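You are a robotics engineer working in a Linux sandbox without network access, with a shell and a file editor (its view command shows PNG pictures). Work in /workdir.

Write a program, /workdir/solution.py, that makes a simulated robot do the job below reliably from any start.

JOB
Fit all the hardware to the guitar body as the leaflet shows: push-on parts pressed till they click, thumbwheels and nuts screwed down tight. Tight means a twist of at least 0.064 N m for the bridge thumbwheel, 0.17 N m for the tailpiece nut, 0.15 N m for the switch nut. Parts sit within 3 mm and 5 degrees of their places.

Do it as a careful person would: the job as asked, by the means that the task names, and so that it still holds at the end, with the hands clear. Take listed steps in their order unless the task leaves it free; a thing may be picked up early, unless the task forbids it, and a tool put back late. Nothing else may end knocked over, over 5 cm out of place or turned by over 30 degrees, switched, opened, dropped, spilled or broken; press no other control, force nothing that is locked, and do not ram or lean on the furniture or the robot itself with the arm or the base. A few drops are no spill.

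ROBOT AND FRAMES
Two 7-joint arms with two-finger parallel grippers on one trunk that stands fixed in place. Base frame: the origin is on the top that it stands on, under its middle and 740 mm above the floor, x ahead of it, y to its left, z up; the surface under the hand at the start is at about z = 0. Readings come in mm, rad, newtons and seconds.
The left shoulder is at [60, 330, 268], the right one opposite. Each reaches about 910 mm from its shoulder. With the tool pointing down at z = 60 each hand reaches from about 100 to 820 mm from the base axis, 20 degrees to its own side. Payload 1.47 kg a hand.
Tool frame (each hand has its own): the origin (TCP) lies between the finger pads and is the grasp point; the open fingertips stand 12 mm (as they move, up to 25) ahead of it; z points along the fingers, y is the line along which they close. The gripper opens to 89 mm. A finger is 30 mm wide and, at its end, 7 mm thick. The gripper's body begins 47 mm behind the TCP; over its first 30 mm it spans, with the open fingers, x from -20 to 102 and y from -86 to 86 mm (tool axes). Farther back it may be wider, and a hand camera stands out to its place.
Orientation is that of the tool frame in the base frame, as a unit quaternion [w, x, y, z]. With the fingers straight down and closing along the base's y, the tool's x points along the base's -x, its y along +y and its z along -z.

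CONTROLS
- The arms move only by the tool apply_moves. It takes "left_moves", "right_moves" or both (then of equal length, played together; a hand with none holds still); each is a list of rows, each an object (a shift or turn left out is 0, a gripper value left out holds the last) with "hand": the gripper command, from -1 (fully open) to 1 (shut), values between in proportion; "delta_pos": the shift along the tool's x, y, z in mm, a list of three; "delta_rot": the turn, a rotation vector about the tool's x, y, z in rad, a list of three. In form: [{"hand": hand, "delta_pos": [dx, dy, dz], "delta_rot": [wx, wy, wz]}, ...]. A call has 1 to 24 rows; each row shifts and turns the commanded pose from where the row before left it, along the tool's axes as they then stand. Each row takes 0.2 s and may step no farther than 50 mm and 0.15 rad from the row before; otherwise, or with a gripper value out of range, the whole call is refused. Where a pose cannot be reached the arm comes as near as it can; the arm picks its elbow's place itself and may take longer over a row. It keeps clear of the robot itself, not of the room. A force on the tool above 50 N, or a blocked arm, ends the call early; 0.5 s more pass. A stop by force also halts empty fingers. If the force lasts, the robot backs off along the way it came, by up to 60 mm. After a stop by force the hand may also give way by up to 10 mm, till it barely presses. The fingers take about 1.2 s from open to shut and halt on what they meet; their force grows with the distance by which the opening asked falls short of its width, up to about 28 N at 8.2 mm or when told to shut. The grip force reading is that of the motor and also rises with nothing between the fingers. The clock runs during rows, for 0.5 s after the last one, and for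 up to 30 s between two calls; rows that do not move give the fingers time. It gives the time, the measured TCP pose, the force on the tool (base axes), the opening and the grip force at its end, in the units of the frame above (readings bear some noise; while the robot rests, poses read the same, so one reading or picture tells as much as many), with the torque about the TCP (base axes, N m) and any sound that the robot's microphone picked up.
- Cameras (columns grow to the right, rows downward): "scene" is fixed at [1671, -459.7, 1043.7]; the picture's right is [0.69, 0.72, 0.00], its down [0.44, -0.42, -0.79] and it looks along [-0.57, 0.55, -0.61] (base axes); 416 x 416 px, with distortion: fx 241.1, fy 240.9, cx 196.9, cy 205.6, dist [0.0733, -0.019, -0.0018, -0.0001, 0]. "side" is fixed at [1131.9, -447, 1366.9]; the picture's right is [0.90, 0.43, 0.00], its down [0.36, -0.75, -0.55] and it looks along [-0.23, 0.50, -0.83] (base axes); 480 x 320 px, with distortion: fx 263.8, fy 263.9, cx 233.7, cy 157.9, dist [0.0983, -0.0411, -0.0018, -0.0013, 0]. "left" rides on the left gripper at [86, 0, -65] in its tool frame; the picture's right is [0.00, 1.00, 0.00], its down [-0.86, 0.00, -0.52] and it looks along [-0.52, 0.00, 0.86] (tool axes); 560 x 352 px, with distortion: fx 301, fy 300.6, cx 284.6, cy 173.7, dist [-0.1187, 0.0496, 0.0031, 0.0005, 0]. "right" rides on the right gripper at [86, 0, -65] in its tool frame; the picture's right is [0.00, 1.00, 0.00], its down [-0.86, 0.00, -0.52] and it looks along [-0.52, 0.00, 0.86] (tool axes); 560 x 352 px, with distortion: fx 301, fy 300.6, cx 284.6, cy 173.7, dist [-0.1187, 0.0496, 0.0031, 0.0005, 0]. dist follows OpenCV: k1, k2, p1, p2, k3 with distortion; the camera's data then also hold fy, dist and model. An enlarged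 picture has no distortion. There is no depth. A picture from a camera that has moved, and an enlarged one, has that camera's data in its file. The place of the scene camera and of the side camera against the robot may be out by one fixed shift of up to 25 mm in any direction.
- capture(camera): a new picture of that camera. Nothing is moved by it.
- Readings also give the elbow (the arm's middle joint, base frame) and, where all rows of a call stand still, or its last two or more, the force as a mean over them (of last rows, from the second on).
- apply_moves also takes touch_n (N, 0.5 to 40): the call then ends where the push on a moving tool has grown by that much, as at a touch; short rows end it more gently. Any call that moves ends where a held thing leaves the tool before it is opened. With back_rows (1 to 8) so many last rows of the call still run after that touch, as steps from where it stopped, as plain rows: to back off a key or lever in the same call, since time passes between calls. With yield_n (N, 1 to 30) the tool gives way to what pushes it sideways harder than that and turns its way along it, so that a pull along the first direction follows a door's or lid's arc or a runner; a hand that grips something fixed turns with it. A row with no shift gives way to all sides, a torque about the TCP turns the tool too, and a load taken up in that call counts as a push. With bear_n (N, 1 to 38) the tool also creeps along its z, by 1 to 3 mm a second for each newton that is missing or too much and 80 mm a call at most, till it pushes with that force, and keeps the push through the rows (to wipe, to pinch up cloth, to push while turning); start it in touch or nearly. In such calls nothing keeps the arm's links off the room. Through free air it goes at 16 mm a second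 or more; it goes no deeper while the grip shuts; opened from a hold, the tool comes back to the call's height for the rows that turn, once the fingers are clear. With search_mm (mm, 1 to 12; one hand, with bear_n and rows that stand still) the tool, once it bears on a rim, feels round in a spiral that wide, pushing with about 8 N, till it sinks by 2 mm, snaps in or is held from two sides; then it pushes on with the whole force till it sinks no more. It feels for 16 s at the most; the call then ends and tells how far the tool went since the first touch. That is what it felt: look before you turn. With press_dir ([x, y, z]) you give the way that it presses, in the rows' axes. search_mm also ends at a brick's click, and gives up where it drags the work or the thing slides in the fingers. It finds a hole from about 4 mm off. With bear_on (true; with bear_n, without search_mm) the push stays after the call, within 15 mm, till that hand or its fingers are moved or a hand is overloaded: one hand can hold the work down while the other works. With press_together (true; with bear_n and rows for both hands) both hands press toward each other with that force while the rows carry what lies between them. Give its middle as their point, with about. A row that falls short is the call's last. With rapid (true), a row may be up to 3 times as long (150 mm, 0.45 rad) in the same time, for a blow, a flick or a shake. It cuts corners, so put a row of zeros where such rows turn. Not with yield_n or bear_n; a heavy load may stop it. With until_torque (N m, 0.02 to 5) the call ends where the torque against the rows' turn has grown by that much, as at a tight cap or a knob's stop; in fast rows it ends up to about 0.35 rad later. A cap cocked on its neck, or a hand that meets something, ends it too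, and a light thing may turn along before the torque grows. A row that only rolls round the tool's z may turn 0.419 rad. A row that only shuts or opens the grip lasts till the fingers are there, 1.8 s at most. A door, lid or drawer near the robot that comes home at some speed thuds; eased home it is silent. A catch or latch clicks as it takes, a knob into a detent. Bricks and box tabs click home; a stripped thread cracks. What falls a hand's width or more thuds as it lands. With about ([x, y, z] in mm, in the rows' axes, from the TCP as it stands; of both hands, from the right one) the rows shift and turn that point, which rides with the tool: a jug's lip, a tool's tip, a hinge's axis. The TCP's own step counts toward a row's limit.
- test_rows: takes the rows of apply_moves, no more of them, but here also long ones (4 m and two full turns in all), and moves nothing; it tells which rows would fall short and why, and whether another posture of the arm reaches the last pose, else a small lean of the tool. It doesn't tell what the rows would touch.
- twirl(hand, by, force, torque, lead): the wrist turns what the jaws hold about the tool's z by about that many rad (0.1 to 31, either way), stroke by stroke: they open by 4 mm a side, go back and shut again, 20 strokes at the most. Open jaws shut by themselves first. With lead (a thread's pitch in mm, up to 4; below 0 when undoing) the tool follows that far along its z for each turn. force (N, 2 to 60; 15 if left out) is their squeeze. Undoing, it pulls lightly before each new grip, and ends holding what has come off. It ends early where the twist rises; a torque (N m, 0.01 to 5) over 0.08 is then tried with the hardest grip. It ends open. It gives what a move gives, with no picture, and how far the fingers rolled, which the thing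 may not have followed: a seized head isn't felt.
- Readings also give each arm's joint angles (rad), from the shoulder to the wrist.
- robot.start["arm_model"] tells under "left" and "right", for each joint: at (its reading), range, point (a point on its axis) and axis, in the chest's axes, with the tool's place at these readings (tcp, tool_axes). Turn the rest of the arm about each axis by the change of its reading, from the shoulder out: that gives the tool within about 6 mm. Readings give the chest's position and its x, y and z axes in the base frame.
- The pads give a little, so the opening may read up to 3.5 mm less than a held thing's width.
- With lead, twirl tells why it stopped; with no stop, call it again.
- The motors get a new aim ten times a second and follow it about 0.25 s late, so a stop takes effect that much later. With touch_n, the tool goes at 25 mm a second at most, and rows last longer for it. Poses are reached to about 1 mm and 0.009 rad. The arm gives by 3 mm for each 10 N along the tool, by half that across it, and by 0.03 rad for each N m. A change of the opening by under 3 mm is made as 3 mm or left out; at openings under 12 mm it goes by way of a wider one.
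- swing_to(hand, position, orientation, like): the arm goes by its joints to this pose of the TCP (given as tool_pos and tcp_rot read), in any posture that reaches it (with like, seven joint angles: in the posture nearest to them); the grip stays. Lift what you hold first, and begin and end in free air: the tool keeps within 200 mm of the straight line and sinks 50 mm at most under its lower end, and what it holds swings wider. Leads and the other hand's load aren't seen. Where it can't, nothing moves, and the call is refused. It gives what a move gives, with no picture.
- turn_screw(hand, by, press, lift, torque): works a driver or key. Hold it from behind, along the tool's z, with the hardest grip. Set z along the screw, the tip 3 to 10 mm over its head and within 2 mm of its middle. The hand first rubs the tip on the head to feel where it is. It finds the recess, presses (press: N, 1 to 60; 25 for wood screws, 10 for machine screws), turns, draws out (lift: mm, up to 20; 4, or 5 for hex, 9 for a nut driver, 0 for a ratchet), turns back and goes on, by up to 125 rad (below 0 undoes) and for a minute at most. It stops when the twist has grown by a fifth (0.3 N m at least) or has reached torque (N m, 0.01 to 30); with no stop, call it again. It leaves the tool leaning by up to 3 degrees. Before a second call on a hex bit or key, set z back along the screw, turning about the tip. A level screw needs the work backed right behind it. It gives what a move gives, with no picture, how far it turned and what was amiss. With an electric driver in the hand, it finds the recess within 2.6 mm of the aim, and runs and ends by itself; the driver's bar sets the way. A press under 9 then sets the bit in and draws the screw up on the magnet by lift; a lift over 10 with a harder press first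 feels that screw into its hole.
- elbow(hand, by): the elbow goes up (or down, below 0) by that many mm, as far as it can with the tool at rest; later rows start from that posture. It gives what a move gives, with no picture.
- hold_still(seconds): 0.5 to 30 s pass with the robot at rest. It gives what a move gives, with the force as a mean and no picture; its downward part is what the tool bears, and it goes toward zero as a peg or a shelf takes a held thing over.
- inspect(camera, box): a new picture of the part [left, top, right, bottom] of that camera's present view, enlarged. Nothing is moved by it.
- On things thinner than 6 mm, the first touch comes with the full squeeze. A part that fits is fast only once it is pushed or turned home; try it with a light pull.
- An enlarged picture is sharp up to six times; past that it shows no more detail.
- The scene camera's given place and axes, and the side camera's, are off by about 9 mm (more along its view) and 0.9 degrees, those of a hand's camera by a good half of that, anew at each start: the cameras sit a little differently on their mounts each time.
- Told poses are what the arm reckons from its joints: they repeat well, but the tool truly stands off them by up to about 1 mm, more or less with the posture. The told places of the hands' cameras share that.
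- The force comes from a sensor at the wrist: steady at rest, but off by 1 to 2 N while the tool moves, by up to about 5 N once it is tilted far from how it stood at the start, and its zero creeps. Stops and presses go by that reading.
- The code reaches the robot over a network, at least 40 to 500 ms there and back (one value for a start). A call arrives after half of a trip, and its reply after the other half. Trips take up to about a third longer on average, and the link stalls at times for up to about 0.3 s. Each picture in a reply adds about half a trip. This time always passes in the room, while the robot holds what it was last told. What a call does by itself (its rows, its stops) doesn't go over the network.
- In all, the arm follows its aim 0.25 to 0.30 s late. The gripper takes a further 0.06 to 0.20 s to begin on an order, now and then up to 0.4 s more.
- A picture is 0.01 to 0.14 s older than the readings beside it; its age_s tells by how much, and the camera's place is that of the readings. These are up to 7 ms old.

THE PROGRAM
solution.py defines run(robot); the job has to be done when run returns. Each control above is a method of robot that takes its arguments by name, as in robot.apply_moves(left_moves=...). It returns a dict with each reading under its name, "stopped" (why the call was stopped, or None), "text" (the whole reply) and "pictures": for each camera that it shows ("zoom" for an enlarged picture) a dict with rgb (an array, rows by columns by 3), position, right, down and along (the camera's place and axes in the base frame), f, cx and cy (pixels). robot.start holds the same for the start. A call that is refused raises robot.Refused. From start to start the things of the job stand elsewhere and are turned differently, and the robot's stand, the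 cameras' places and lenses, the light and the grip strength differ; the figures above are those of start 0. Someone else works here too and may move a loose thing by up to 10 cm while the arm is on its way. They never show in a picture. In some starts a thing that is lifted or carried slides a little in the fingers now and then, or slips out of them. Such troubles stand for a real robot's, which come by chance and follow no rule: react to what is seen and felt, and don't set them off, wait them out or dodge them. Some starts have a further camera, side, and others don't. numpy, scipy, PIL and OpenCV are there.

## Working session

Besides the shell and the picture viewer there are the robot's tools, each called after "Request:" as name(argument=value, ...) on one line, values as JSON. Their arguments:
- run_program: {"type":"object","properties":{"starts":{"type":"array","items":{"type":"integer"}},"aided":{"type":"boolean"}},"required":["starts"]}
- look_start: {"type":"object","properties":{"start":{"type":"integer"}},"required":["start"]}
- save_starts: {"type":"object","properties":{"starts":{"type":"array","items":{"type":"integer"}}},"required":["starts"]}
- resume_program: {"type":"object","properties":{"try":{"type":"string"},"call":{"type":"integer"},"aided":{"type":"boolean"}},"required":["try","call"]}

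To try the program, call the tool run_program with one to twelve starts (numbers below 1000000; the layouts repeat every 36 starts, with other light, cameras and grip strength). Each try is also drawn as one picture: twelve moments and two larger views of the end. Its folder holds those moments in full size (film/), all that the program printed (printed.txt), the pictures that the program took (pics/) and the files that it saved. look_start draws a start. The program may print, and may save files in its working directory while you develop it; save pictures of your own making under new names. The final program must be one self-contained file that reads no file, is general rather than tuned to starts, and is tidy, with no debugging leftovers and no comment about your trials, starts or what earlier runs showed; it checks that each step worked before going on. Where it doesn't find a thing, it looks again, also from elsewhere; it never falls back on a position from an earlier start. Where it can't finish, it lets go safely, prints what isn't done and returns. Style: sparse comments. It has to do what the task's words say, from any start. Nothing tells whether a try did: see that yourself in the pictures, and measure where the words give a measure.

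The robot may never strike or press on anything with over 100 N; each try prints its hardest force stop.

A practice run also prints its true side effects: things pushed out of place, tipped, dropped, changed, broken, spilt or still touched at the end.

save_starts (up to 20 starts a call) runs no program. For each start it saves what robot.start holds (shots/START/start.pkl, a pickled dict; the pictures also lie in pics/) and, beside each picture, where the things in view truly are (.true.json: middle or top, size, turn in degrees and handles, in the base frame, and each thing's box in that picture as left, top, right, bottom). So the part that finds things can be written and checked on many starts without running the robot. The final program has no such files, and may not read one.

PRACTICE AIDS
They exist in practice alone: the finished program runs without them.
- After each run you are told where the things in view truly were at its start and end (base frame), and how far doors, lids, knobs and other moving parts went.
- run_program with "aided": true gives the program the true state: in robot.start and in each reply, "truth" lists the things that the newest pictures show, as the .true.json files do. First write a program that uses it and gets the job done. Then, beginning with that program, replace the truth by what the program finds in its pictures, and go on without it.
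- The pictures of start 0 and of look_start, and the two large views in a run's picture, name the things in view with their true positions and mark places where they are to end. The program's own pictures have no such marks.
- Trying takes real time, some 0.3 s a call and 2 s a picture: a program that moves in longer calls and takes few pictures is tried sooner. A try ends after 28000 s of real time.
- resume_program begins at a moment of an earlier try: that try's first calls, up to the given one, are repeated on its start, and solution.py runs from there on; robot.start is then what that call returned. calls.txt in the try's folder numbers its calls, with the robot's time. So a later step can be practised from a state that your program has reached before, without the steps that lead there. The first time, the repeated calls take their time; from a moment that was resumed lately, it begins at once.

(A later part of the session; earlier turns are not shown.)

View /workdir/tmp/m0.png

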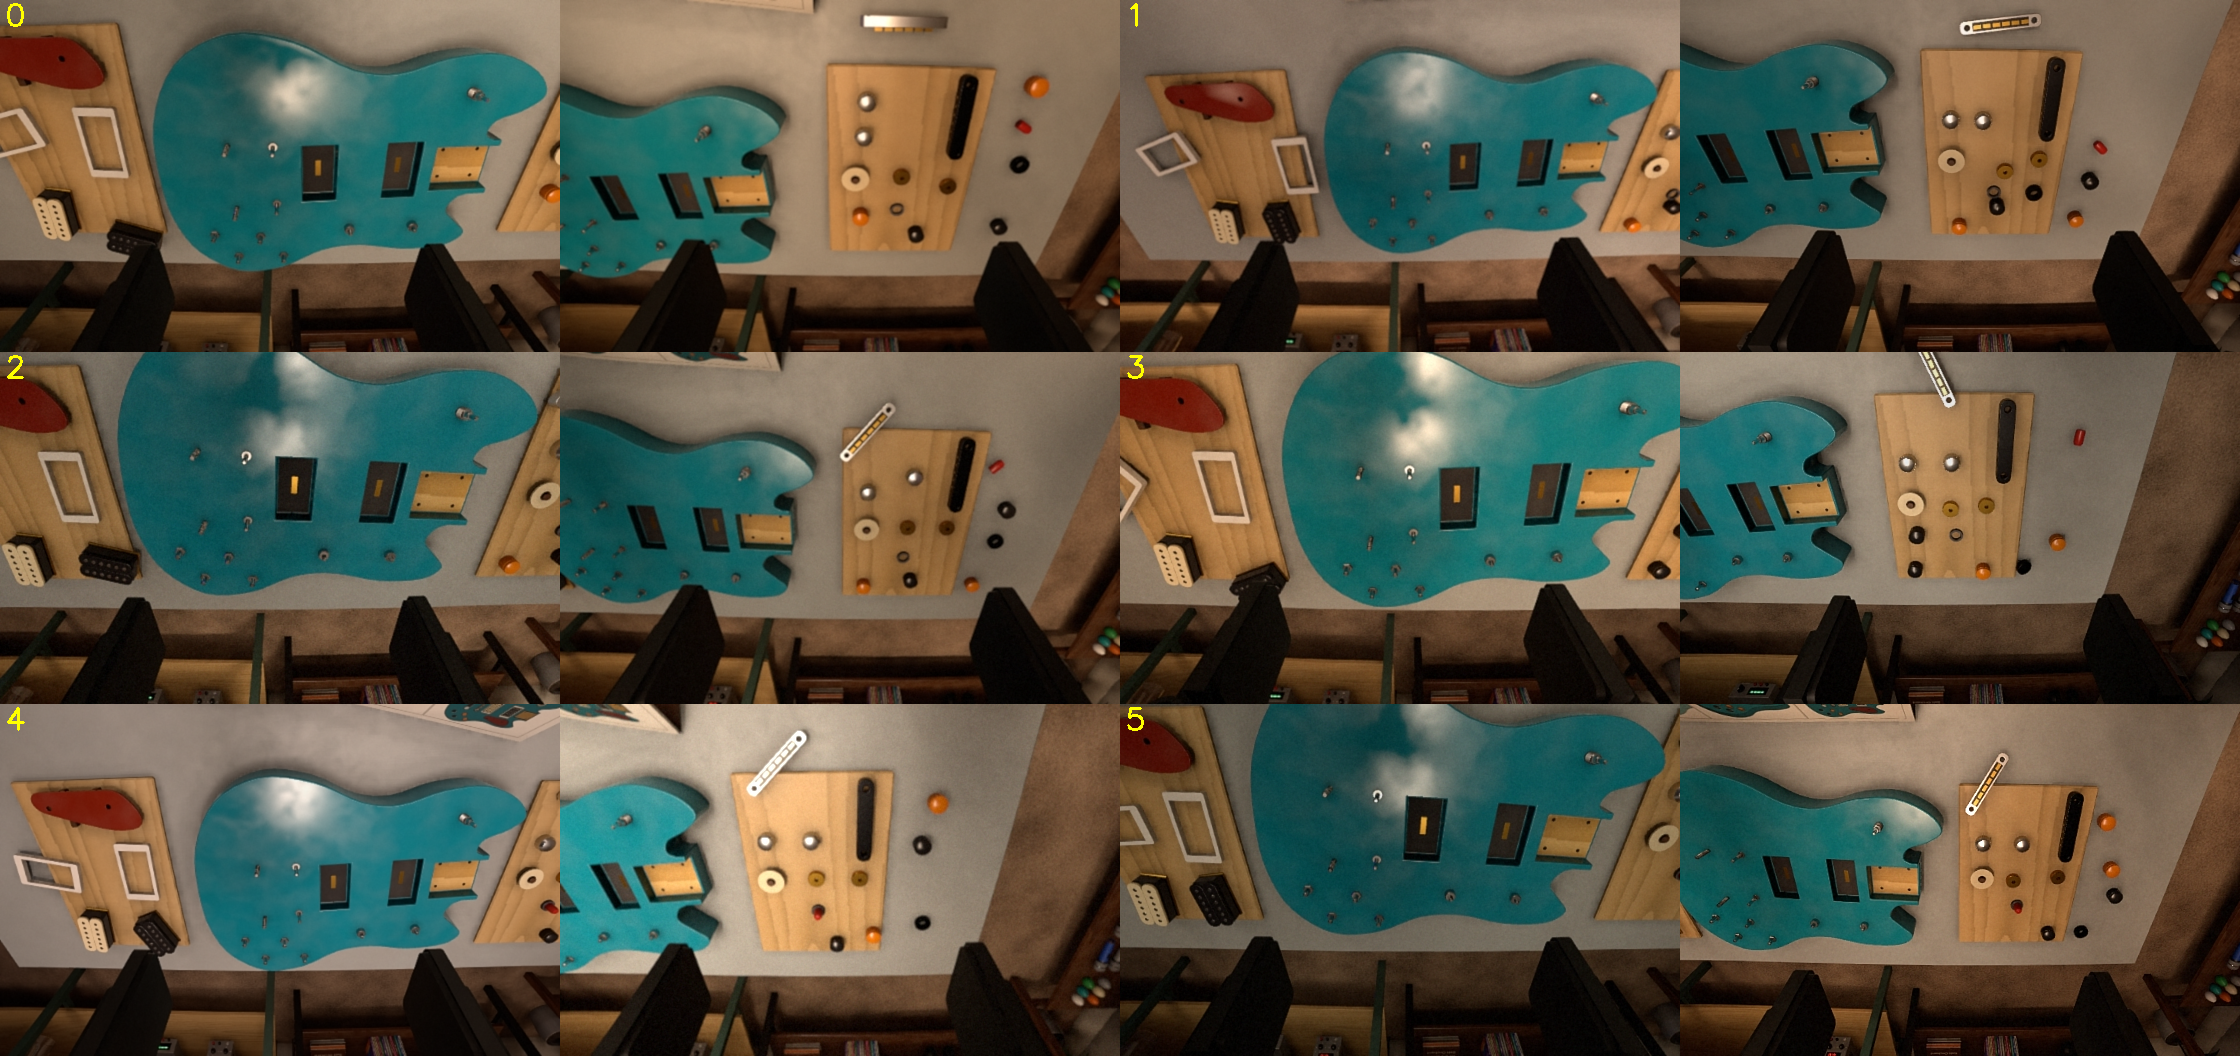

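```bash
cd /workdir; python3 -c "
import json,glob,collections
T=collections.defaultdict(list)
for s in range(36):
    seen={}
    for f in glob.glob(f'shots/{s}/pics/*.true.json'):
        d=json.load(open(f))
        for t in d['things']:
            seen[(t['name'],tuple(t['centre']))]=t
    for k,t in seen.items():
        T[t['name']].append((s,t))
for n,l in T.items():
    print(n,len(l), set(tuple(t['size']) for s,t in l), set(k for s,t in l for k in t))
    print('   '+'; '.join('%d:%d,%d,%d y%d t%d'%(s,*t['centre'],t['yaw'],t['tilt']) for s,t in l))
" | cut -c1-1300
```

```text
guitar body 36 {(421.0, 307.0, 70.0)} {'box', 'tilt', 'foot_top_z', 'name', 'size', 'yaw', 'centre'}
   0:539,-35,35 y93 t0; 1:504,33,35 y93 t0; 2:508,23,35 y88 t0; 3:517,27,35 y94 t0; 4:519,33,35 y94 t0; 5:509,34,35 y87 t0; 6:537,-84,35 y87 t0; 7:514,31,35 y88 t0; 8:524,-67,35 y89 t0; 9:537,-76,35 y85 t0; 10:523,-61,35 y91 t0; 11:522,-67,35 y90 t0; 12:508,21,35 y87 t0; 13:515,24,35 y90 t0; 14:541,25,35 y88 t0; 15:508,-72,35 y85 t0; 16:518,-30,35 y90 t0; 17:525,-71,35 y95 t0; 18:528,-68,35 y89 t0; 19:544,44,35 y90 t0; 20:517,31,35 y89 t0; 21:538,-66,35 y90 t0; 22:527,-81,35 y90 t0; 23:515,-76,35 y90 t0; 24:525,-64,35 y87 t0; 25:523,40,35 y90 t0; 26:529,-64,35 y88 t0; 27:530,-66,35 y93 t0; 28:534,-69,35 y93 t0; 29:530,26,35 y88 t0; 30:523,-86,35 y90 t0; 31:509,-22,35 y89 t0; 32:525,21,35 y85 t0; 33:525,-65,35 y89 t0; 34:529,44,35 y90 t0; 35:533,21,35 y92 t0
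saddle bridge 36 {(14.0, 90.0, 15.0)} {'box', 'tilt', 'foot_top_z', 'name', 'size', 'yaw', 'centre'}
   0:337,301,7 y-180 t90; 1:352,361,8 y-173 t0; 2:383,300,16 y49 t0; 3:354,343,12 y116 t7; 4:370,327,14 y-135 t11; 5:379,306,15 y59 t11; 6:408,229,16 y180 t0; 7:379,308,15 y109 t11; 8:352,328,8 y-2 t0; 9:405,378,7 y85 t90; 10:365,215,13 y34 t11; 11:381,222,16 y27 t0; 12:400,354,16 y39 t0; 13:395,311,16 y176 t0; 14:351,324,12 y-91 t6; 15:382,255,16 y-158 t0; 16:356,247,12 y129 t8; 17:384,242,16 y152 t0; 18:354,218,8 y-176 t0; 19:358,381,13 y105 t7; 20:363,318,13 y93 t8; 21:378,188,15 y111 t10; 22:359,148,7 y-86 t90; 23:403,193,16 y-14 t0; 24:368,194,14 y-95 t8; 25:391,325,16 y16 t0; 26:377,269,15 y115 t10; 27:400,254,16 y47 t0; 28:371,214,13 y-159 t17; 29:368,321,14 y55 t9; 30:403,193,16 y-43 t0; 31:373,306,15 y93 t9; 32:402,363,16 y61 t0; 33:367,197,14 y-123 t9; 34:392,327,16 y-71 t0; 35:412,298,16 y-174 t0
tailpiece 36 {(19.0, 104.0, 13.0)} {'box', 'tilt', 'foot_top_z', 'name', 'size', 'yaw', 'centre'}
   0:438,377,15 y90 t0; 1:438,427,15 y90 t0; 2:438,427,15 y90 t0; 3:438,427,15 y90 t0; 4:438,427,15 y90 t0; 5:438,427,15 y90 t0; 6:438,327,15 y90 t0; 7:438,427,15 y90 t0; 8:438,327,15 y90 t0; 9:430,258,15 y2 t0; 10:438,327,15 y90 t0; 11:425,334,15 y113 t0; 12:438,427,15 y90 t0; 13:438,427,15 y90 t0; 14:438,427,15 y90 t0; 15:424,324,15 y-86 t0; 16:438,377,15 y90 t0; 17:438,327,15 y90 t0; 18:439,340,15 y90 t0; 19:438,427,15 y90 t0; 20:415,406,15 y98 t0; 21:438,327,15 y90 t0; 22:452,341,15 y159 t0; 23:438,327,15 y90 t0; 24:433,343,15 y101 t0; 25:438,427,15 y90 t0; 26:438,327,15 y90 t0; 27:438,327,15 y90 t0; 28:438,327,15 y90 t0; 29:438,427,15 y90 t0; 30:438,327,15 y90 t0; 31:438,377,15 y90 t0; 32:438,427,15 y90 t0; 33:438,327,15 y90 t0; 34:438,427,15 y90 t0; 35:438,427,15 y90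 t0
switch washer 36 {(35.0, 35.0, 2.0)} {'box', 'tilt', 'foot_top_z', 'name', 'size', 'yaw', 'centre'}
   0:520,255,19 y90 t0; 1:520,305,19 y90 t0; 2:520,305,19 y90 t0; 3:520,305,19 y90 t0; 4:520,305,19 y90 t0; 5:520,305,19 y90 t0; 6:520,205,19 y90 t0; 7:520,305,19 y90 t0; 8:520,205,19 y90 t0; 9:520,205,19 y90 t0; 10:520,205,19 y90 t0; 11:520,205,19 y90 t0; 12:520,305,19 y90 t0; 13:520,305,19 y90 t0; 14:520,305,19 y90 t0; 15:520,205,19 y90 t0; 16:520,255,19 y90 t0; 17:520,205,19 y90 t0; 18:520,205,19 y90 t0; 19:520,305,19 y90 t0; 20:520,305,19 y90 t0; 21:520,205,19 y90 t0; 22:520,205,19 y90 t0; 23:520,205,19 y90 t0; 24:520,205,19 y90 t0; 25:520,305,19 y90 t0; 26:520,205,19 y90 t0; 27:520,205,19 y90 t0; 28:520,205,19 y90 t0; 29:520,305,19 y90 t0; 30:520,205,19 y90 t0; 31:520,255,19 y90 t0; 32:520,305,19 y90 t0; 33:520,205,19 y90 t0; 34:520,305,19 y90 t0; 35:520,305,19 y90 t0
black pickup 36 {(38.0, 70.0, 28.0)} {'box', 'tilt', 'foot_top_z', 'name', 'size', 'yaw', 'centre'}
   0:659,-312,22 y-19 t0; 1:613,-269,22 y96 t0; 2:619,-248,22 y164 t0; 3:658,-259,22 y-157 t0; 4:620,-262,22 y114 t0; 5:613,-269,22 y96 t0; 6:613,-369,22 y96 t0; 7:613,-269,22 y96 t0; 8:663,-337,22 y-103 t0; 9:613,-369,22 y96 t0; 10:634,-337,22 y165 t0; 11:617,-345,22 y137 t0; 12:613,-269,22 y96 t0; 13:663,-237,22 y133 t13; 14:670,-252,20 y-17 t13; 15:655,-361,22 y-126 t0; 16:668,-288,21 y-78 t11; 17:631,-354,22 y62 t0; 18:662,-333,21 y-102 t12; 19:628,-245,22 y134 t0; 20:654,-234,22 y-107 t0; 21:613,-369,22 y96 t0; 22:637,-354,22 y171 t0; 23:613,-369,22 y96 t0; 24:640,-368,22 y45 t0; 25:613,-269,22 y96 t0; 26:613,-369,22 y96 t0; 27:647,-359,22 y15 t0; 28:641,-367,22 y179 t0; 29:614,-264,22 y100 t0; 30:618,-351,22 y-12 t0; 31:613,-319,22 y96 t0; 32:613,-269,22 y96 t0; 33:660,-355,22 y4 t0; 34:618,-233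,22 y-77 t0; 35:615,-270,22 y98 t0
pickup ring 72 {(50.0, 92.0, 8.0)} {'tilt', 'foot_top_z', 'name', 'size', 'yaw', 'centre'}
   0:512,-319,12 y87 t0; 0:498,-441,12 y-167 t0; 1:516,-228,12 y93 t0; 1:493,-421,11 y-161 t7; 2:512,-269,12 y87 t0; 2:500,-426,10 y-141 t7; 3:517,-271,12 y87 t0; 3:517,-412,12 y-140 t9; 4:512,-269,12 y87 t0; 4:512,-406,12 y168 t0; 5:512,-269,12 y87 t0; 5:507,-375,12 y2 t0; 6:512,-369,12 y87 t0; 6:500,-500,12 y-64 t0; 7:512,-269,12 y87 t0; 7:512,-361,12 y92 t0; 8:531,-352,12 y-125 t0; 8:501,-458,12 y58 t0; 9:512,-369,12 y87 t0; 9:497,-506,12 y-77 t0; 10:520,-360,12 y-172 t0; 10:512,-461,12 y92 t0; 11:512,-369,12 y87 t0; 11:512,-461,12 y92 t0; 12:512,-269,12 y87 t0; 12:512,-361,12 y92 t0; 13:520,-251,12 y-125 t0; 13:494,-419,11 y-19 t8; 14:545,-267,12 y-21 t0; 14:512,-361,12 y92 t0; 15:523,-366,12 y87 t0; 15:499,-466,12 y-130 t0; 16:546,-309,12 y-16 t0; 16:499,-427,12 y99 t0; 17:516,-371,12 y87 t0; 17:498,-466,12 y-157 t0; 18:511,-362,12 y88 t0; 18:503,-499,12 y-160 t0; 19:528,-242,12 y-82 t0; 19:496,-370,12 y165 t0; 20:515,-270,12 y88 t0; 20:499,-419,11 y27 t8; 21:511,-345,12 y126 t0; 21:521,-500,12 y154 t0; 22:512,-369,12 y87 t0; 22:513,-483,12 y-139 t0; 23:512,-369,12 y87 t0; 23:500,-508,12 y172 t0; 24:512,-369,12 y87 t0; 24:483,-518,11 y131 t8; 25:512,-269,12 y87 t0; 25:512,-361,12 y92 t0; 26:512,-369,12 y87 t0; 26:512,-461,12 y92 t0; 27:542,-356,12 y3 t0; 27:489,-512,11 y-79 
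cream pickup 36 {(38.0, 70.0, 28.0)} {'tilt', 'foot_top_z', 'name', 'size', 'yaw', 'centre'}
   0:613,-411,22 y82 t0; 1:613,-361,22 y82 t0; 2:613,-361,22 y82 t0; 3:619,-362,22 y82 t0; 4:613,-361,22 y82 t0; 5:613,-361,22 y82 t0; 6:613,-461,22 y82 t0; 7:613,-361,22 y82 t0; 8:618,-465,22 y82 t0; 9:613,-461,22 y82 t0; 10:613,-461,22 y82 t0; 11:613,-461,22 y82 t0; 12:613,-361,22 y82 t0; 13:613,-361,22 y82 t0; 14:613,-361,22 y82 t0; 15:624,-458,22 y82 t0; 16:613,-411,22 y82 t0; 17:617,-464,22 y82 t0; 18:614,-451,22 y83 t0; 19:621,-366,22 y84 t0; 20:618,-360,22 y83 t0; 21:613,-461,22 y82 t0; 22:613,-461,22 y82 t0; 23:613,-461,22 y82 t0; 24:613,-461,22 y82 t0; 25:613,-361,22 y82 t0; 26:613,-461,22 y82 t0; 27:620,-465,22 y80 t0; 28:613,-461,22 y82 t0; 29:620,-356,22 y86 t0; 30:624,-455,22 y82 t0; 31:613,-411,22 y82 t0; 32:613,-361,22 y82 t0; 33:616,-457,22 y82 t0; 34:613,-361,22 y82 t0; 35:618,-362,22 y84 t0
bridge thumbwheel 72 {(23.0, 23.0, 8.0)} {'box', 'tilt', 'foot_top_z', 'name', 'size', 'yaw', 'centre'}
   0:520,315,12 y90 t0; 0:534,379,12 y34 t0; 1:539,378,12 y-135 t0; 1:520,423,12 y90 t0; 2:520,365,12 y90 t0; 2:520,423,12 y90 t0; 3:531,358,12 y144 t0; 3:526,407,12 y97 t0; 4:520,365,12 y90 t0; 4:520,423,12 y90 t0; 5:527,354,12 y140 t0; 5:520,423,12 y90 t0; 6:520,265,12 y90 t0; 6:520,323,12 y90 t0; 7:520,365,12 y90 t0; 7:520,423,12 y90 t0; 8:520,265,12 y90 t0; 8:538,341,12 y-92 t0; 9:473,274,12 y173 t0; 9:520,323,12 y90 t0; 10:520,265,12 y90 t0; 10:520,323,12 y90 t0; 11:520,265,12 y90 t0; 11:520,323,12 y90 t0; 12:511,377,12 y92 t0; 12:520,423,12 y90 t0; 13:520,365,12 y90 t0; 13:520,423,12 y90 t0; 14:534,385,12 y-173 t0; 14:520,423,12 y90 t0; 15:529,245,12 y102 t0; 15:519,312,12 y-88 t0; 16:520,315,12 y90 t0; 16:520,373,12 y90 t0; 17:520,265,12 y90 t0; 17:520,323,12 y90 t0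; 18:520,265,12 y90 t0; 18:520,323,12 y90 t0; 19:520,365,12 y90 t0; 19:520,423,12 y90 t0; 20:520,365,12 y90 t0; 20:494,427,12 y82 t0; 21:520,265,12 y90 t0; 21:520,323,12 y90 t0; 22:520,265,12 y90 t0; 22:520,323,12 y90 t0; 23:520,265,12 y90 t0; 23:524,343,12 y-1 t0; 24:512,279,12 y139 t0; 24:520,323,12 y90 t0; 25:503,386,12 y96 t0; 25:520,423,12 y90 t0; 26:529,276,12 y104 t0; 26:520,323,12 y90 t0; 27:520,265,12 y90 t0; 27:538,216,12 y-119 t0; 28:519,238,12 y56 t0; 28:520,323,12 y90 t0; 29:520,365,12 y90 t0; 29:52
tailpiece nut 72 {(23.0, 23.0, 16.0)} {'box', 'tilt', 'foot_top_z', 'name', 'size', 'yaw', 'centre'}
   0:420,266,16 y131 t0; 0:463,264,16 y-104 t0; 1:464,305,16 y90 t0; 1:465,345,16 y73 t0; 2:464,305,16 y90 t0; 2:441,365,16 y-172 t0; 3:464,305,16 y90 t0; 3:464,361,16 y90 t0; 4:464,305,16 y90 t0; 4:464,361,16 y90 t0; 5:464,305,16 y90 t0; 5:464,361,16 y90 t0; 6:464,205,16 y90 t0; 6:468,281,16 y92 t0; 7:464,305,16 y90 t0; 7:450,365,16 y170 t0; 8:464,205,16 y90 t0; 8:426,249,16 y-175 t0; 9:464,205,16 y90 t0; 9:477,337,16 y1 t0; 10:464,205,16 y90 t0; 10:464,261,16 y90 t0; 11:464,205,16 y90 t0; 11:464,261,16 y90 t0; 12:464,305,16 y90 t0; 12:464,361,16 y90 t0; 13:441,311,16 y-78 t0; 13:442,375,16 y-86 t0; 14:464,305,16 y90 t0; 14:464,361,16 y90 t0; 15:464,205,16 y90 t0; 15:464,261,16 y90 t0; 16:464,255,16 y90 t0; 16:464,311,16 y90 t0; 17:464,205,16 y90 t0; 17:475,290,16 y10 t0; 18:464,205,16 y90 t0; 18:419,276,16 y-1 t0; 19:430,316,16 y141 t0; 19:464,361,16 y90 t0; 20:464,305,16 y90 t0; 20:464,361,16 y90 t0; 21:464,205,16 y90 t0; 21:464,261,16 y90 t0; 22:464,205,16 y90 t0; 22:464,261,16 y90 t0; 23:464,205,16 y90 t0; 23:455,262,16 y14 t0; 24:464,205,16 y90 t0; 24:461,245,16 y100 t0; 25:464,305,16 y90 t0; 25:460,389,16 y-65 t0; 26:464,205,16 y90 t0; 26:464,261,16 y90 t0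; 27:464,205,16 y90 t0; 27:476,274,16 y169 t0; 28:464,205,16 y90 t0; 28:464,261,16 y90 t0; 29:464,305,16 y90 t0; 29:434
volume knob 72 {(23.0, 23.0, 19.0)} {'box', 'tilt', 'foot_top_z', 'name', 'size', 'yaw', 'centre'}
   0:583,264,17 y-42 t0; 0:398,461,9 y62 t0; 1:635,315,17 y-39 t0; 1:628,496,9 y-100 t0; 2:630,305,17 y90 t0; 2:634,489,9 y4 t0; 3:590,517,9 y180 t0; 3:638,406,17 y-5 t0; 4:417,514,9 y86 t0; 4:617,446,17 y125 t0; 5:508,509,9 y126 t0; 5:430,481,9 y170 t0; 6:622,204,17 y-141 t0; 6:638,416,9 y24 t0; 7:630,305,17 y90 t0; 7:497,525,9 y-110 t0; 8:630,205,17 y90 t0; 8:635,359,17 y-39 t0; 9:630,205,17 y90 t0; 9:623,401,9 y9 t0; 10:516,409,9 y-130 t0; 10:420,384,9 y16 t0; 11:630,205,17 y90 t0; 11:559,392,9 y25 t0; 12:606,418,17 y-158 t0; 12:539,523,9 y130 t0; 13:488,525,9 y-166 t0; 13:626,324,17 y161 t0; 14:627,502,9 y-10 t0; 14:522,492,9 y33 t0; 15:595,358,17 y16 t0; 15:602,305,17 y113 t0; 16:443,451,9 y59 t0; 16:386,444,9 y-10 t0; 17:518,417,9 y157 t0; 17:407,410,9 y-132 t0; 18:630,205,17 y90 t0; 18:612,422,9 y137 t0; 19:630,305,17 y90 t0; 19:458,522,9 y-64 t0; 20:608,530,9 y131 t0; 20:630,425,17 y90 t0; 21:606,202,17 y60 t0; 21:449,423,9 y-9 t0; 22:608,200,17 y-155 t0; 22:510,379,9 y-104 t0; 23:449,403,9 y138 t0; 23:606,359,17 y67 t0; 24:607,213,17 y-91 t0; 24:630,398,9 y152 t0; 25:630,305,17 y90 t0; 25:383,501,9 y-59 t0; 26:586,415,9 y99 t0; 26:630,410,9 y64 t0; 27:636,283,17 y-104 t0; 27:523,404,9 y-175 t0; 28:593,200,17 y-62 t0; 28:557,427,9 y165 t0; 29:439,507,9 y8 t0; 29:514,502,9
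tone knob 72 {(23.0, 23.0, 19.0)} {'box', 'tilt', 'foot_top_z', 'name', 'size', 'yaw', 'centre'}
   0:616,346,17 y-65 t0; 0:609,474,9 y-96 t0; 1:597,370,17 y107 t0; 1:557,504,9 y114 t0; 2:491,508,9 y136 t0; 2:617,380,17 y-62 t0; 3:571,309,17 y73 t0; 3:634,301,17 y-6 t0; 4:635,391,17 y45 t0; 4:473,502,9 y133 t0; 5:558,527,9 y82 t0; 5:631,424,17 y142 t0; 6:619,278,17 y-81 t0; 6:575,205,17 y90 t0; 7:612,386,17 y-162 t0; 7:429,491,9 y123 t0; 8:617,278,17 y-49 t0; 8:575,205,17 y90 t0; 9:447,427,9 y-58 t0; 9:575,205,17 y90 t0; 10:595,243,17 y-157 t0; 10:590,422,9 y-142 t0; 11:630,265,17 y90 t0; 11:575,205,17 y90 t0; 12:630,365,17 y90 t0; 12:475,520,9 y155 t0; 13:627,523,9 y149 t0; 13:550,527,9 y107 t0; 14:384,526,9 y83 t0; 14:577,521,9 y-12 t0; 15:467,419,9 y121 t0; 15:392,414,9 y99 t0; 16:590,338,17 y-127 t0; 16:583,266,17 y118 t0; 17:630,265,17 y90 t0; 17:575,205,17 y90 t0; 18:613,276,17 y-71 t0; 18:575,205,17 y90 t0; 19:630,365,17 y90 t0; 19:582,491,9 y125 t0; 20:562,517,9 y-84 t0; 20:414,507,9 y178 t0; 21:495,417,9 y84 t0; 21:618,411,9 y13 t0; 22:634,413,9 y-49 t0; 22:581,416,9 y11 t0; 23:573,313,17 y-32 t0; 23:575,205,17 y90 t0; 24:442,394,9 y67 t0; 24:576,317,17 y158 t0; 25:448,479,9 y-105 t0; 25:575,305,17 y90 t0; 26:600,345,17 y42 t0; 26:523,392,9 y-43 t0; 27:414,412,9 y-128 t0; 27:577,416,9 y40 t0; 28:389,401,9 y67 t0; 28:625,320,17 y36 t0; 29:598,496,9 y140 t0; 29:393,49
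```

Request:
look_start(start=3)

```text
time: 0.0
left_tool_pos: [429.3, 379.1, 311.9]
left_tcp_rot: [0.001, 0.001, 1.0, 0.0]
left_wrist_force: [0.0, 0.0, 0.0]
left_moment: [0.0, 0.0, 0.0]
left_grip_width: 88.7
left_grasp_force: 0.0
left_joint angles: [-0.869, -0.456, 0.595, 2.154, 0.255, 1.379, 2.768]
left_elbow: [25.1, 242.0, 550.0]
right_tool_pos: [460.2, -52.9, 264.0]
right_tcp_rot: [0.001, 0.0, 1.0, 0.0]
right_wrist_force: [0.0, 0.0, 0.0]
right_moment: [0.0, 0.0, 0.0]
right_grip_width: 88.7
right_grasp_force: 0.0
right_joint angles: [0.515, 0.035, 0.093, 1.895, -0.005, 1.208, -2.532]
right_elbow: [112.1, -295.3, 559.0]
chest position: [-0.3, 0.2, 267.8]
chest axes: [[1.0, -0.0004, 0.0], [0.0004, 1.0, 0.0], [0.0, 0.0, 1.0]]
pictures: runs/003_start3/pics/000_scene.png, runs/003_start3/pics/000_right.png, runs/003_start3/pics/000_left.png, runs/003_start3/pics/000_side.png
```

```bash
cd /workdir; cat > solution.py <<'EOF'
import numpy as np, cv2
def run(robot):
    r = robot.inspect(camera="side", box=[60,100,180,220]); print(r["text"]); print({k:v for k,v in r["pictures"]["zoom"].items() if k!='rgb'}, r["pictures"]["zoom"]["rgb"].shape)
    r = robot.inspect(camera="scene", box=[80,140,170,220])
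    r = robot.inspect(camera="right", box=[150,20,560,280]); print(r["text"]); print({k:v for k,v in r["pictures"]["zoom"].items() if k!='rgb'}, r["pictures"]["zoom"]["rgb"].shape)
    r = robot.inspect(camera="left", box=[260,0,520,260]); print({k:v for k,v in r["pictures"]["zoom"].items() if k!='rgb'}, r["pictures"]["zoom"]["rgb"].shape)
    r = robot.inspect(camera="right", box=[0,0,200,280]); print({k:v for k,v in r["pictures"]["zoom"].items() if k!='rgb'}, r["pictures"]["zoom"]["rgb"].shape)
    r = robot.apply_moves(right_moves=[{"delta_pos":[0,0,-20]}]); print(r["text"]); print(list(r), list(r["pictures"]))
    print(dir(robot))
EOF
```

```text
(no output)
```

Request:
run_program(starts=[0], aided=true)

```text
start 0: the program ran to its end; ended at 2 s after 6 calls; force stops 0; side effects: none; picture: runs/004_start0/film.png
truly, at the start (base frame, mm): guitar body middle [539.0, -35.0, 35.0], turned 93.0 degrees; saddle bridge middle [337.0, 301.0, 7.0], turned -180.0 degrees; tailpiece middle [438.0, 377.0, 15.0], turned 90.0 degrees; switch washer middle [520.0, 255.0, 19.0], turned 90.0 degrees; black pickup middle [659.0, -312.0, 22.0], turned -19.0 degrees; pickup ring middle [512.0, -319.0, 12.0], turned 87.0 degrees; cream pickup middle [613.0, -411.0, 22.0], turned 82.0 degrees; pickup ring middle [498.0, -441.0, 12.0], turned -167.0 degrees; bridge thumbwheel middle [520.0, 315.0, 12.0], turned 90.0 degrees; tailpiece nut middle [420.0, 266.0, 16.0], turned 131.0 degrees; bridge thumbwheel middle [534.0, 379.0, 12.0], turned 34.0 degrees; tailpiece nut middle [463.0, 264.0, 16.0], turned -104.0 degrees; volume knob middle [583.0, 264.0, 17.0], turned -42.0 degrees; volume knob middle [398.0, 461.0, 9.0], turned 62.0 degrees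; tone knob middle [616.0, 346.0, 17.0], turned -65.0 degrees; tone knob middle [609.0, 474.0, 9.0], turned -96.0 degrees
truly, at the end (base frame, mm): guitar body middle [539.0, -35.0, 35.0], turned 93.0 degrees; saddle bridge middle [337.0, 301.0, 7.0], turned -180.0 degrees; tailpiece middle [438.0, 377.0, 15.0], turned 90.0 degrees; switch washer middle [520.0, 255.0, 19.0], turned 90.0 degrees; black pickup middle [659.0, -312.0, 22.0], turned -19.0 degrees; pickup ring middle [512.0, -319.0, 12.0], turned 87.0 degrees; cream pickup middle [613.0, -411.0, 22.0], turned 82.0 degrees; pickup ring middle [498.0, -441.0, 12.0], turned -167.0 degrees; bridge thumbwheel middle [520.0, 315.0, 12.0], turned 90.0 degrees; tailpiece nut middle [420.0, 266.0, 16.0], turned 131.0 degrees; bridge thumbwheel middle [534.0, 379.0, 12.0], turned 34.0 degrees; tailpiece nut middle [463.0, 264.0, 16.0], turned -104.0 degrees; volume knob middle [583.0, 264.0, 17.0], turned -42.0 degrees; volume knob middle [398.0, 461.0, 9.0], turned 62.0 degrees; tone knob middle [616.0, 346.0, 17.0], turned -65.0 degrees; tone knob middle [609.0, 474.0, 9.0], turned -96.0 degrees
_s': 0.035} (320, 480, 3)
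1.25 times; it has an f, cx and cy of its own
{'position': array([365.5, -98.6, 333.8]), 'right': array([ 0.001,  1.   , -0.   ]), 'down': array([ 0.8565, -0.0009,  0.5162]), 'along': array([ 5.162e-01, -5.000e-04, -8.565e-01]), 'f': 375.9, 'cx': 183.2, 'cy': 208.8, 'age_s': 0.021} (350, 560, 3)
{'position': array([308. , 241.7, 351.6]), 'right': array([-7.e-04,  1.e+00, -7.e-04]), 'down': array([0.8546, 0.001 , 0.5193]), 'along': array([ 5.193e-01, -1.000e-04, -8.546e-01]), 'f': 376.3, 'cx': 172.6, 'cy': 236.0, 'age_s': 0.03} (350, 560, 3)
{'position': array([365.6, -98.6, 333.9]), 'right': array([1.e-03, 1.e+00, 2.e-04]), 'down': array([ 0.8565, -0.001 ,  0.5163]), 'along': array([ 5.163e-01, -4.000e-04, -8.565e-01]), 'f': 348.5, 'cx': 358.6, 'cy': 218.7, 'age_s': 0.049} (350, 560, 3)
time: 1.6
left_tool_pos: [393.9, 242.8, 286.7]
left_tcp_rot: [0.001, -0.001, 1.0, -0.001]
left_wrist_force: [0.0, 0.1, 0.1]
left_moment: [-0.01, 0.01, 0.0]
left_grip_width: 88.9
left_grasp_force: 0.0
left_joint angles: [1.398, -0.784, -0.836, 2.272, -0.555, 1.473, -2.347]
left_elbow: [67.1, 516.0, 500.1]
right_tool_pos: [451.7, -98.9, 289.3]
right_tcp_rot: [0.0, 0.0, 1.0, 0.0]
right_wrist_force: [-0.2, 0.2, 0.0]
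right_moment: [-0.02, -0.03, 0.0]
right_grip_width: 88.9
right_grasp_force: 0.0
right_joint angles: [0.529, -0.08, 0.003, 1.955, 0.0, 1.269, -2.609]
right_elbow: [85.2, -315.0, 563.9]
right joints allow a turn about the tool's z of: [5.585, -0.349]
chest position: [-0.0, 0.0, 267.9]
chest axes: [[1.0, 0.0, 0.0], [0.0, 1.0, 0.0], [0.0, 0.0, 1.0]]
['stopped', 'text', 'time', 'left_tool_pos', 'left_tcp_rot', 'left_wrist_force', 'left_moment', 'left_grip_width', 'left_grasp_force', 'left_joint angles', 'left_elbow', 'right_tool_pos', 'right_tcp_rot', 'right_wrist_force', 'right_moment', 'right_grip_width', 'right_grasp_force', 'right_joint angles', 'right_elbow', "right joints allow a turn about the tool's z of", 'chest position', 'chest axes', 'truth', 'pictures'] []
['Refused', '__class__', '__copy__', '__deepcopy__', '__delattr__', '__dict__', '__dir__', '__doc__', '__eq__', '__firstlineno__', '__format__', '__ge__', '__getattr__', '__getattribute__', '__getstate__', '__gt__', '__hash__', '__init__', '__init_subclass__', '__le__', '__lt__', '__module__', '__ne__', '__new__', '__reduce__', '__reduce_ex__', '__repr__', '__setattr__', '__sizeof__', '__static_attributes__', '__str__', '__subclasshook__', '__weakref__', '_answer', '_n', 'start']
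```

```bash
cd /workdir; ls runs/004_start0 runs/004_start0/*/; head -c 1500 runs/004_start0/printed.txt; cat runs/004_start0/calls.txt
```

```text
runs/004_start0:
calls.txt
film
film.png
pics
printed.txt
solution.py

runs/004_start0/film/:
00_0s.png
01_0s.png
02_0s.png
03_0s.png
04_0s.png
05_0s.png
06_2s.png
07_2s.png
08_2s.png
09_2s.png
10_2s.png
11_2s.png

runs/004_start0/pics/:
000_left.json
000_left.png
000_right.json
000_right.png
000_scene.json
000_scene.png
000_side.json
000_side.png
001_zoom.json
001_zoom.png
002_zoom.json
002_zoom.png
003_zoom.json
003_zoom.png
004_zoom.json
004_zoom.png
005_zoom.json
005_zoom.png
2.69 times; it has an f, cx and cy of its own
{'position': array([1131.9, -447. , 1366.9]), 'right': array([0.9046, 0.4263, 0.    ]), 'down': array([ 0.3557, -0.7548, -0.5512]), 'along': array([-0.2349,  0.4986, -0.8344]), 'f': 710.3, 'cx': 537.3, 'cy': 154.1, 'age_s': 0.035} (320, 480, 3)
1.25 times; it has an f, cx and cy of its own
{'position': array([365.5, -98.6, 333.8]), 'right': array([ 0.001,  1.   , -0.   ]), 'down': array([ 0.8565, -0.0009,  0.5162]), 'along': array([ 5.162e-01, -5.000e-04, -8.565e-01]), 'f': 375.9, 'cx': 183.2, 'cy': 208.8, 'age_s': 0.021} (350, 560, 3)
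{'position': array([308. , 241.7, 351.6]), 'right': array([-7.e-04,  1.e+00, -7.e-04]), 'down': array([0.8546, 0.001 , 0.5193]), 'along': array([ 5.193e-01, -1.000e-04, -8.546e-01]), 'f': 376.3, 'cx': 172.6, 'cy': 236.0, 'age_s': 0.03} (350, 560, 3)
{'position': array([365.6, -98.6, 333.9]), 'right': array([1.e-03, 1.e+00, 2.e-04]), 'down': array([ 0.8565, -0.001 ,  0.5163]), 'along': array([ 5.163e-01, -4.000e-04, -8.565e-01]), 'f': 348.5, 'cx': 358.6, 'cy': 218.7, 'age_s': 0.049} (350, 560, 3)
time: 1.6
left_tool_pos: [393.9, 242.8, 286.7]
left_tcp_rot: [0.001, -0.001, 1.0, -0.001]
left_wrist_force: [0.0, 0.1, 0.1]
left_moment: [-0.01, 0.01, 0.0]
left_grip_width: 88.9
left_grasp_force: 0.0
left_joint angles: [1.398, -0.784, -0.836, 2.272, -0.555, 1.473, -2.347]
left_elbow: [67.1, 516.0, 500.1]
right_tool_pos: [451.7, -98.9, 289.3]
right_tcp_rot: [0.0, 0.0, 1.0, 0.0]
right_wrist_force: [-0.2, 0.2, 1 0.1 s inspect
2 0.2 s inspect
3 0.4 s inspect
4 0.6 s inspect
5 0.7 s inspect
6 1.6 s apply_moves
```

View /workdir/runs/004_start0/film.png

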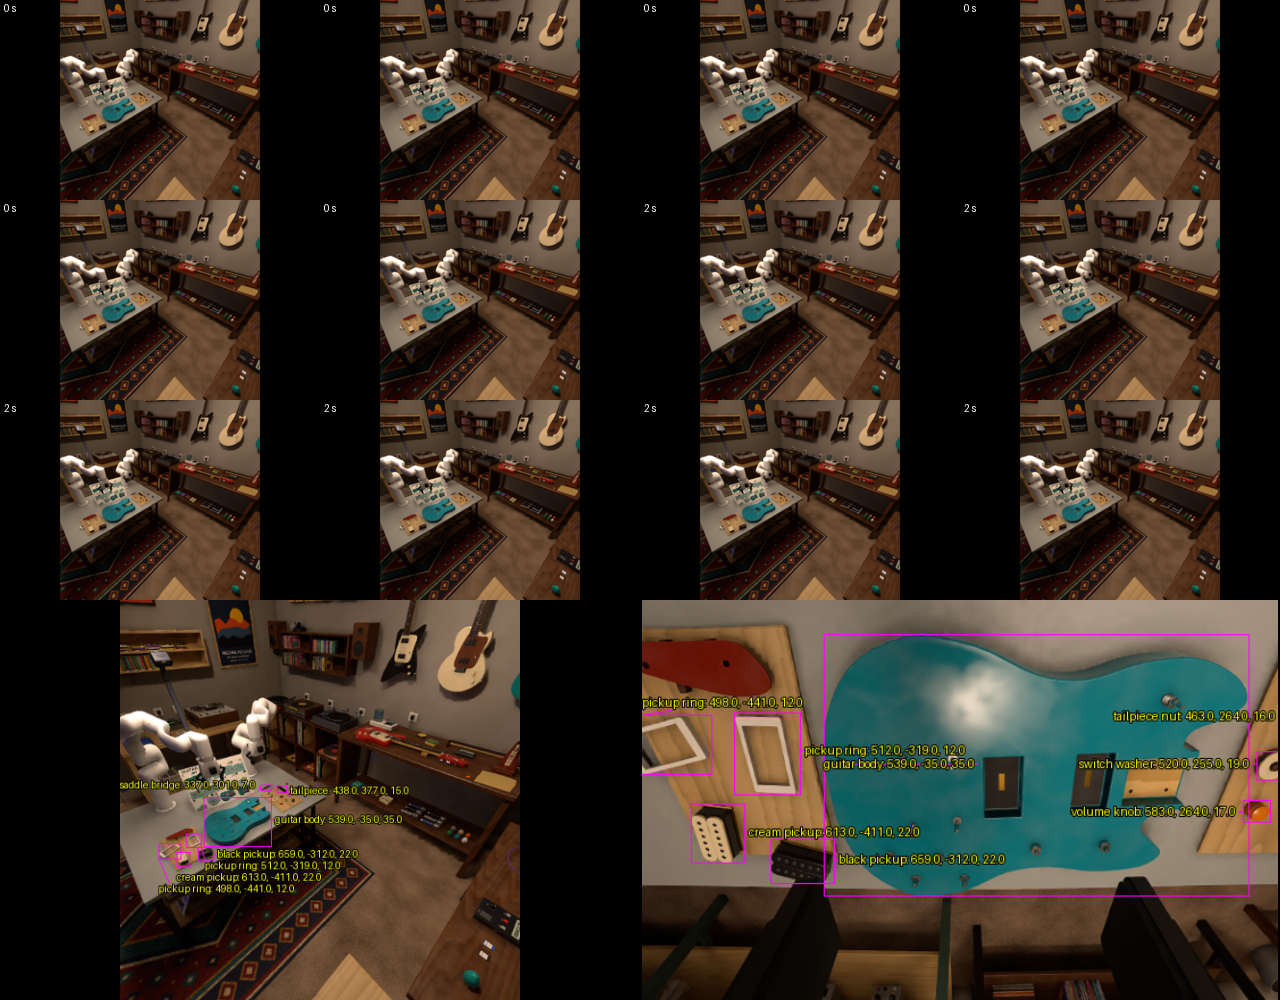

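```bash
cd /workdir; cat > tmp/mont.py <<'EOF'
import sys, cv2, numpy as np
def mont(files, out, cols=2, scale=1.0, labels=True):
    ims=[]
    for f in files:
        im=cv2.imread(f) if isinstance(f,str) else f
        if scale!=1: im=cv2.resize(im,None,fx=scale,fy=scale,interpolation=cv2.INTER_AREA if scale<1 else cv2.INTER_CUBIC)
        if labels and isinstance(f,str): cv2.putText(im,f.split('/')[-1][:-4],(3,14),0,0.45,(0,255,255),1)
        ims.append(im)
    H=max(i.shape[0] for i in ims); W=max(i.shape[1] for i in ims)
    rows=(len(ims)+cols-1)//cols
    M=np.zeros((rows*H,cols*W,3),np.uint8)
    for k,i in enumerate(ims):
        M[k//cols*H:k//cols*H+i.shape[0],k%cols*W:k%cols*W+i.shape[1]]=i
    cv2.imwrite(out,M)
if __name__=='__main__':
    mont(sys.argv[4:],sys.argv[1],int(sys.argv[2]),float(sys.argv[3]))
EOF
python3 tmp/mont.py tmp/a.png 2 1.3 runs/004_start0/pics/00[1-5]_zoom.png
```

```text
(no output)
```

View /workdir/tmp/a.png

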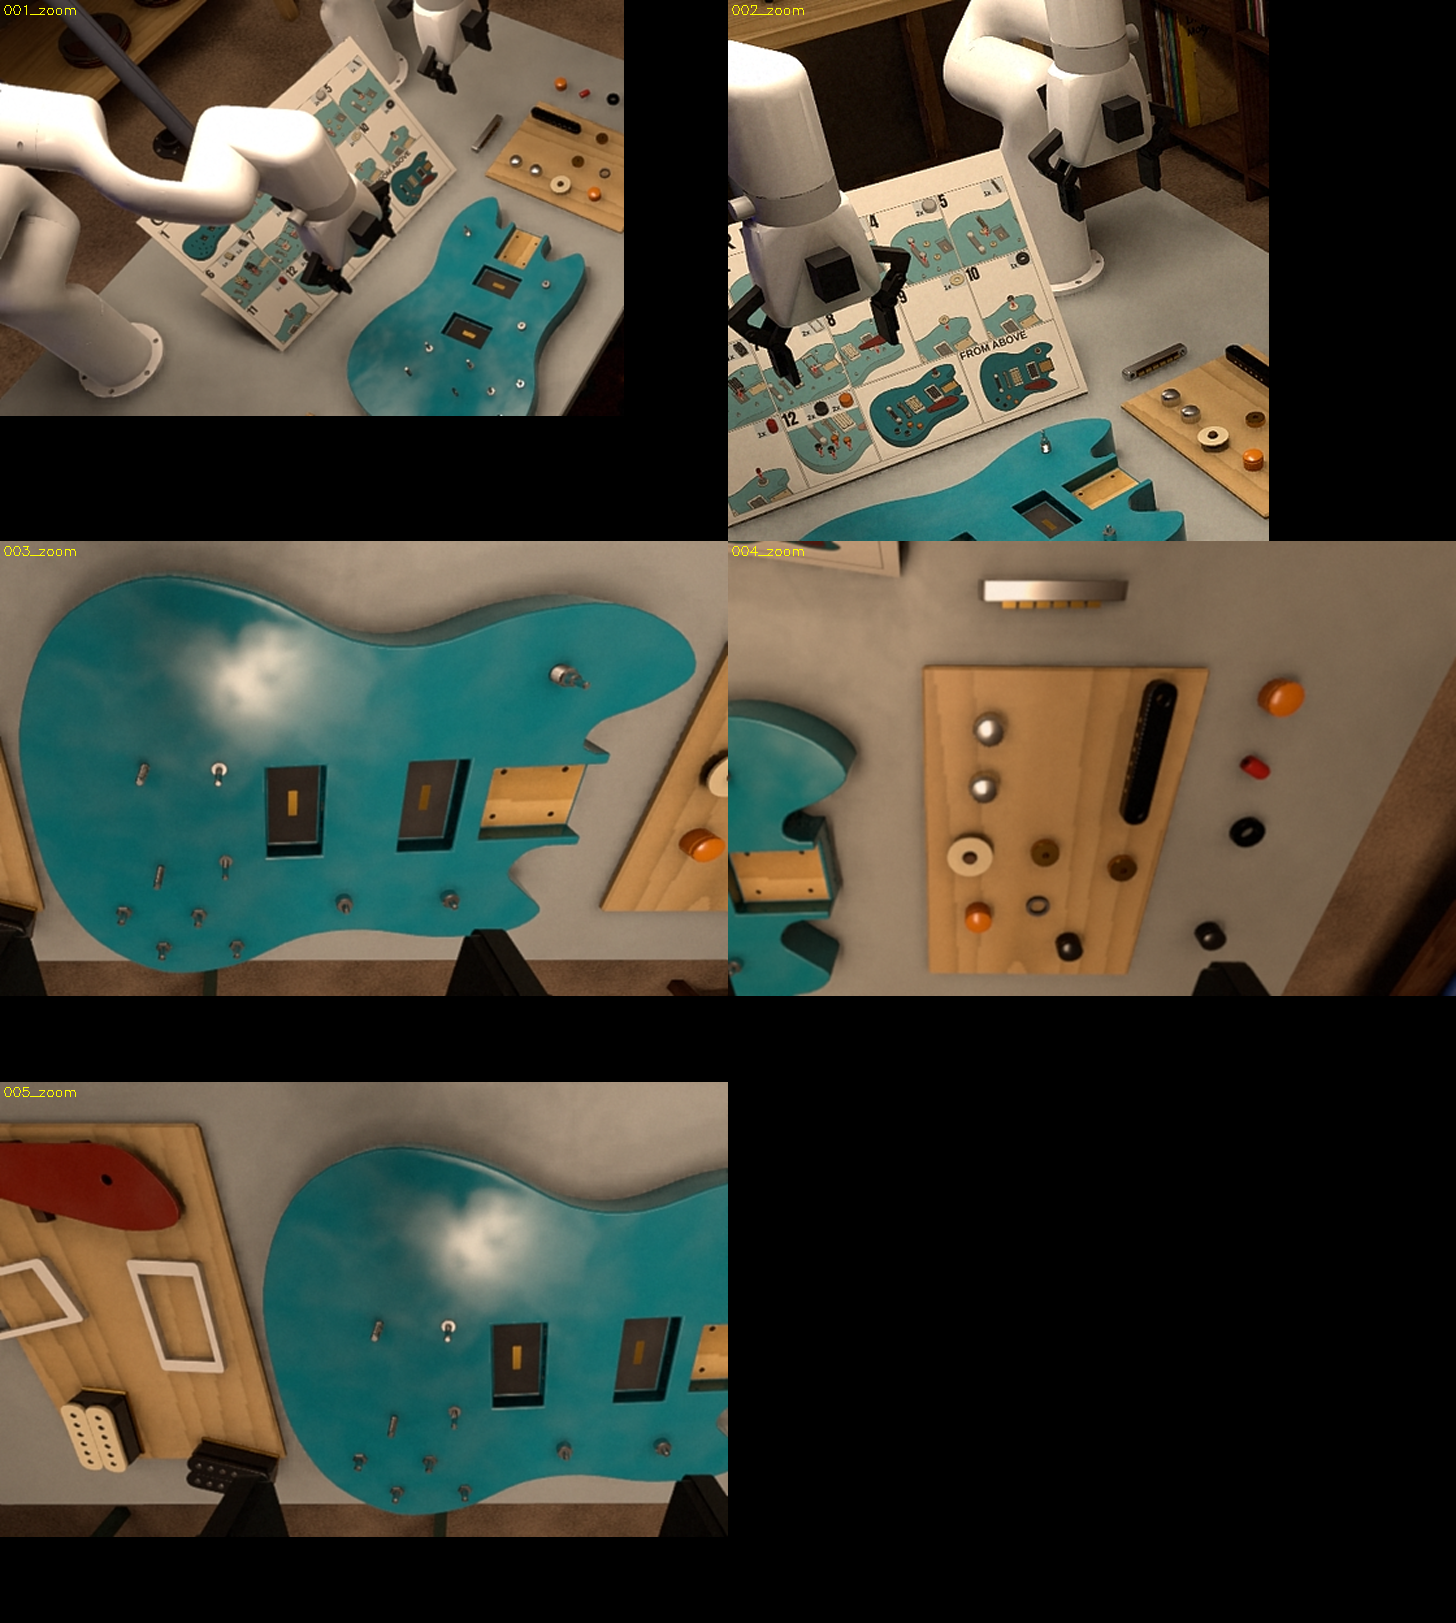

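```bash
cd /workdir; mkdir -p dev; cat > dev/base0.py <<'EOF'
import numpy as np, cv2, math, pickle
from scipy.spatial.transform import Rotation as Rot

def quat2R(q):
    return Rot.from_quat([q[1], q[2], q[3], q[0]]).as_matrix()
def R2quat(R):
    x, y, z, w = Rot.from_matrix(R).as_quat()
    return [float(w), float(x), float(y), float(z)]
def Rz(a): return Rot.from_rotvec([0,0,a]).as_matrix()
def Ry(a): return Rot.from_rotvec([0,a,0]).as_matrix()
def Rx(a): return Rot.from_rotvec([a,0,0]).as_matrix()
DOWN = np.diag([-1.,1,-1])
def down(yaw=0., pitch=0.): return Rz(yaw) @ Ry(pitch) @ DOWN

class Arm:
    def __init__(s, robot, hand):
        s.robot, s.hand = robot, hand
        s.upd(robot.start)
    def upd(s, r):
        s.r = r
        s.p = np.array(r[s.hand+'_tool_pos'], float); s.R = quat2R(r[s.hand+'_tcp_rot'])
        s.q = np.array(r[s.hand+'_joint angles']); s.F = np.array(r[s.hand+'_wrist_force']); s.w = r[s.hand+'_grip_width']
        return r
    def rows(s, rows, **kw):
        return s.upd(s.robot.apply_moves(**{s.hand+'_moves': rows}, **kw))
    def goto(s, p, R=None, step=40., hand=None, **kw):
        p = np.array(p, float); R = s.R if R is None else R
        rv = Rot.from_matrix(s.R.T @ R).as_rotvec()
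        n = max(1, math.ceil(np.linalg.norm(p-s.p)/step), math.ceil(np.linalg.norm(rv)/0.14))
        rows = []; Rc = s.R.copy(); d = (p-s.p)/n
        for i in range(n):
            row = {'delta_pos': (Rc.T@d).tolist(), 'delta_rot': (rv/n).tolist()}
            if hand is not None: row['hand'] = hand
            rows.append(row); Rc = Rc @ Rot.from_rotvec(rv/n).as_matrix()
        for i in range(0, n, 24):
            r = s.rows(rows[i:i+24], **kw)
            if r['stopped']: print('STOP', r['stopped']); break
        return r
    def swing(s, p, R, **kw):
        return s.upd(s.robot.swing_to(hand=s.hand, position=list(map(float,p)), orientation=R2quat(R), **kw))
EOF
cat dev/base0.py > solution.py; cat >> solution.py <<'EOF'
def run(robot):
    L, R = Arm(robot,'left'), Arm(robot,'right')
    R.goto([450,-200,280], down(-1.5))
    R.goto([450,-30,250], down(-3.13))
    r=R.goto([430,-10,230], down(-3.14,-0.35))
    print(r['text'])
    robot.capture(camera='right')
    for y0 in (0,110,220):
        for x0 in (60,200,340):
            robot.inspect(camera='right', box=[x0,y0,x0+180,y0+113])
    robot.inspect(camera="scene", box=[60,120,200,260])
EOF
```

```text
(no output)
```

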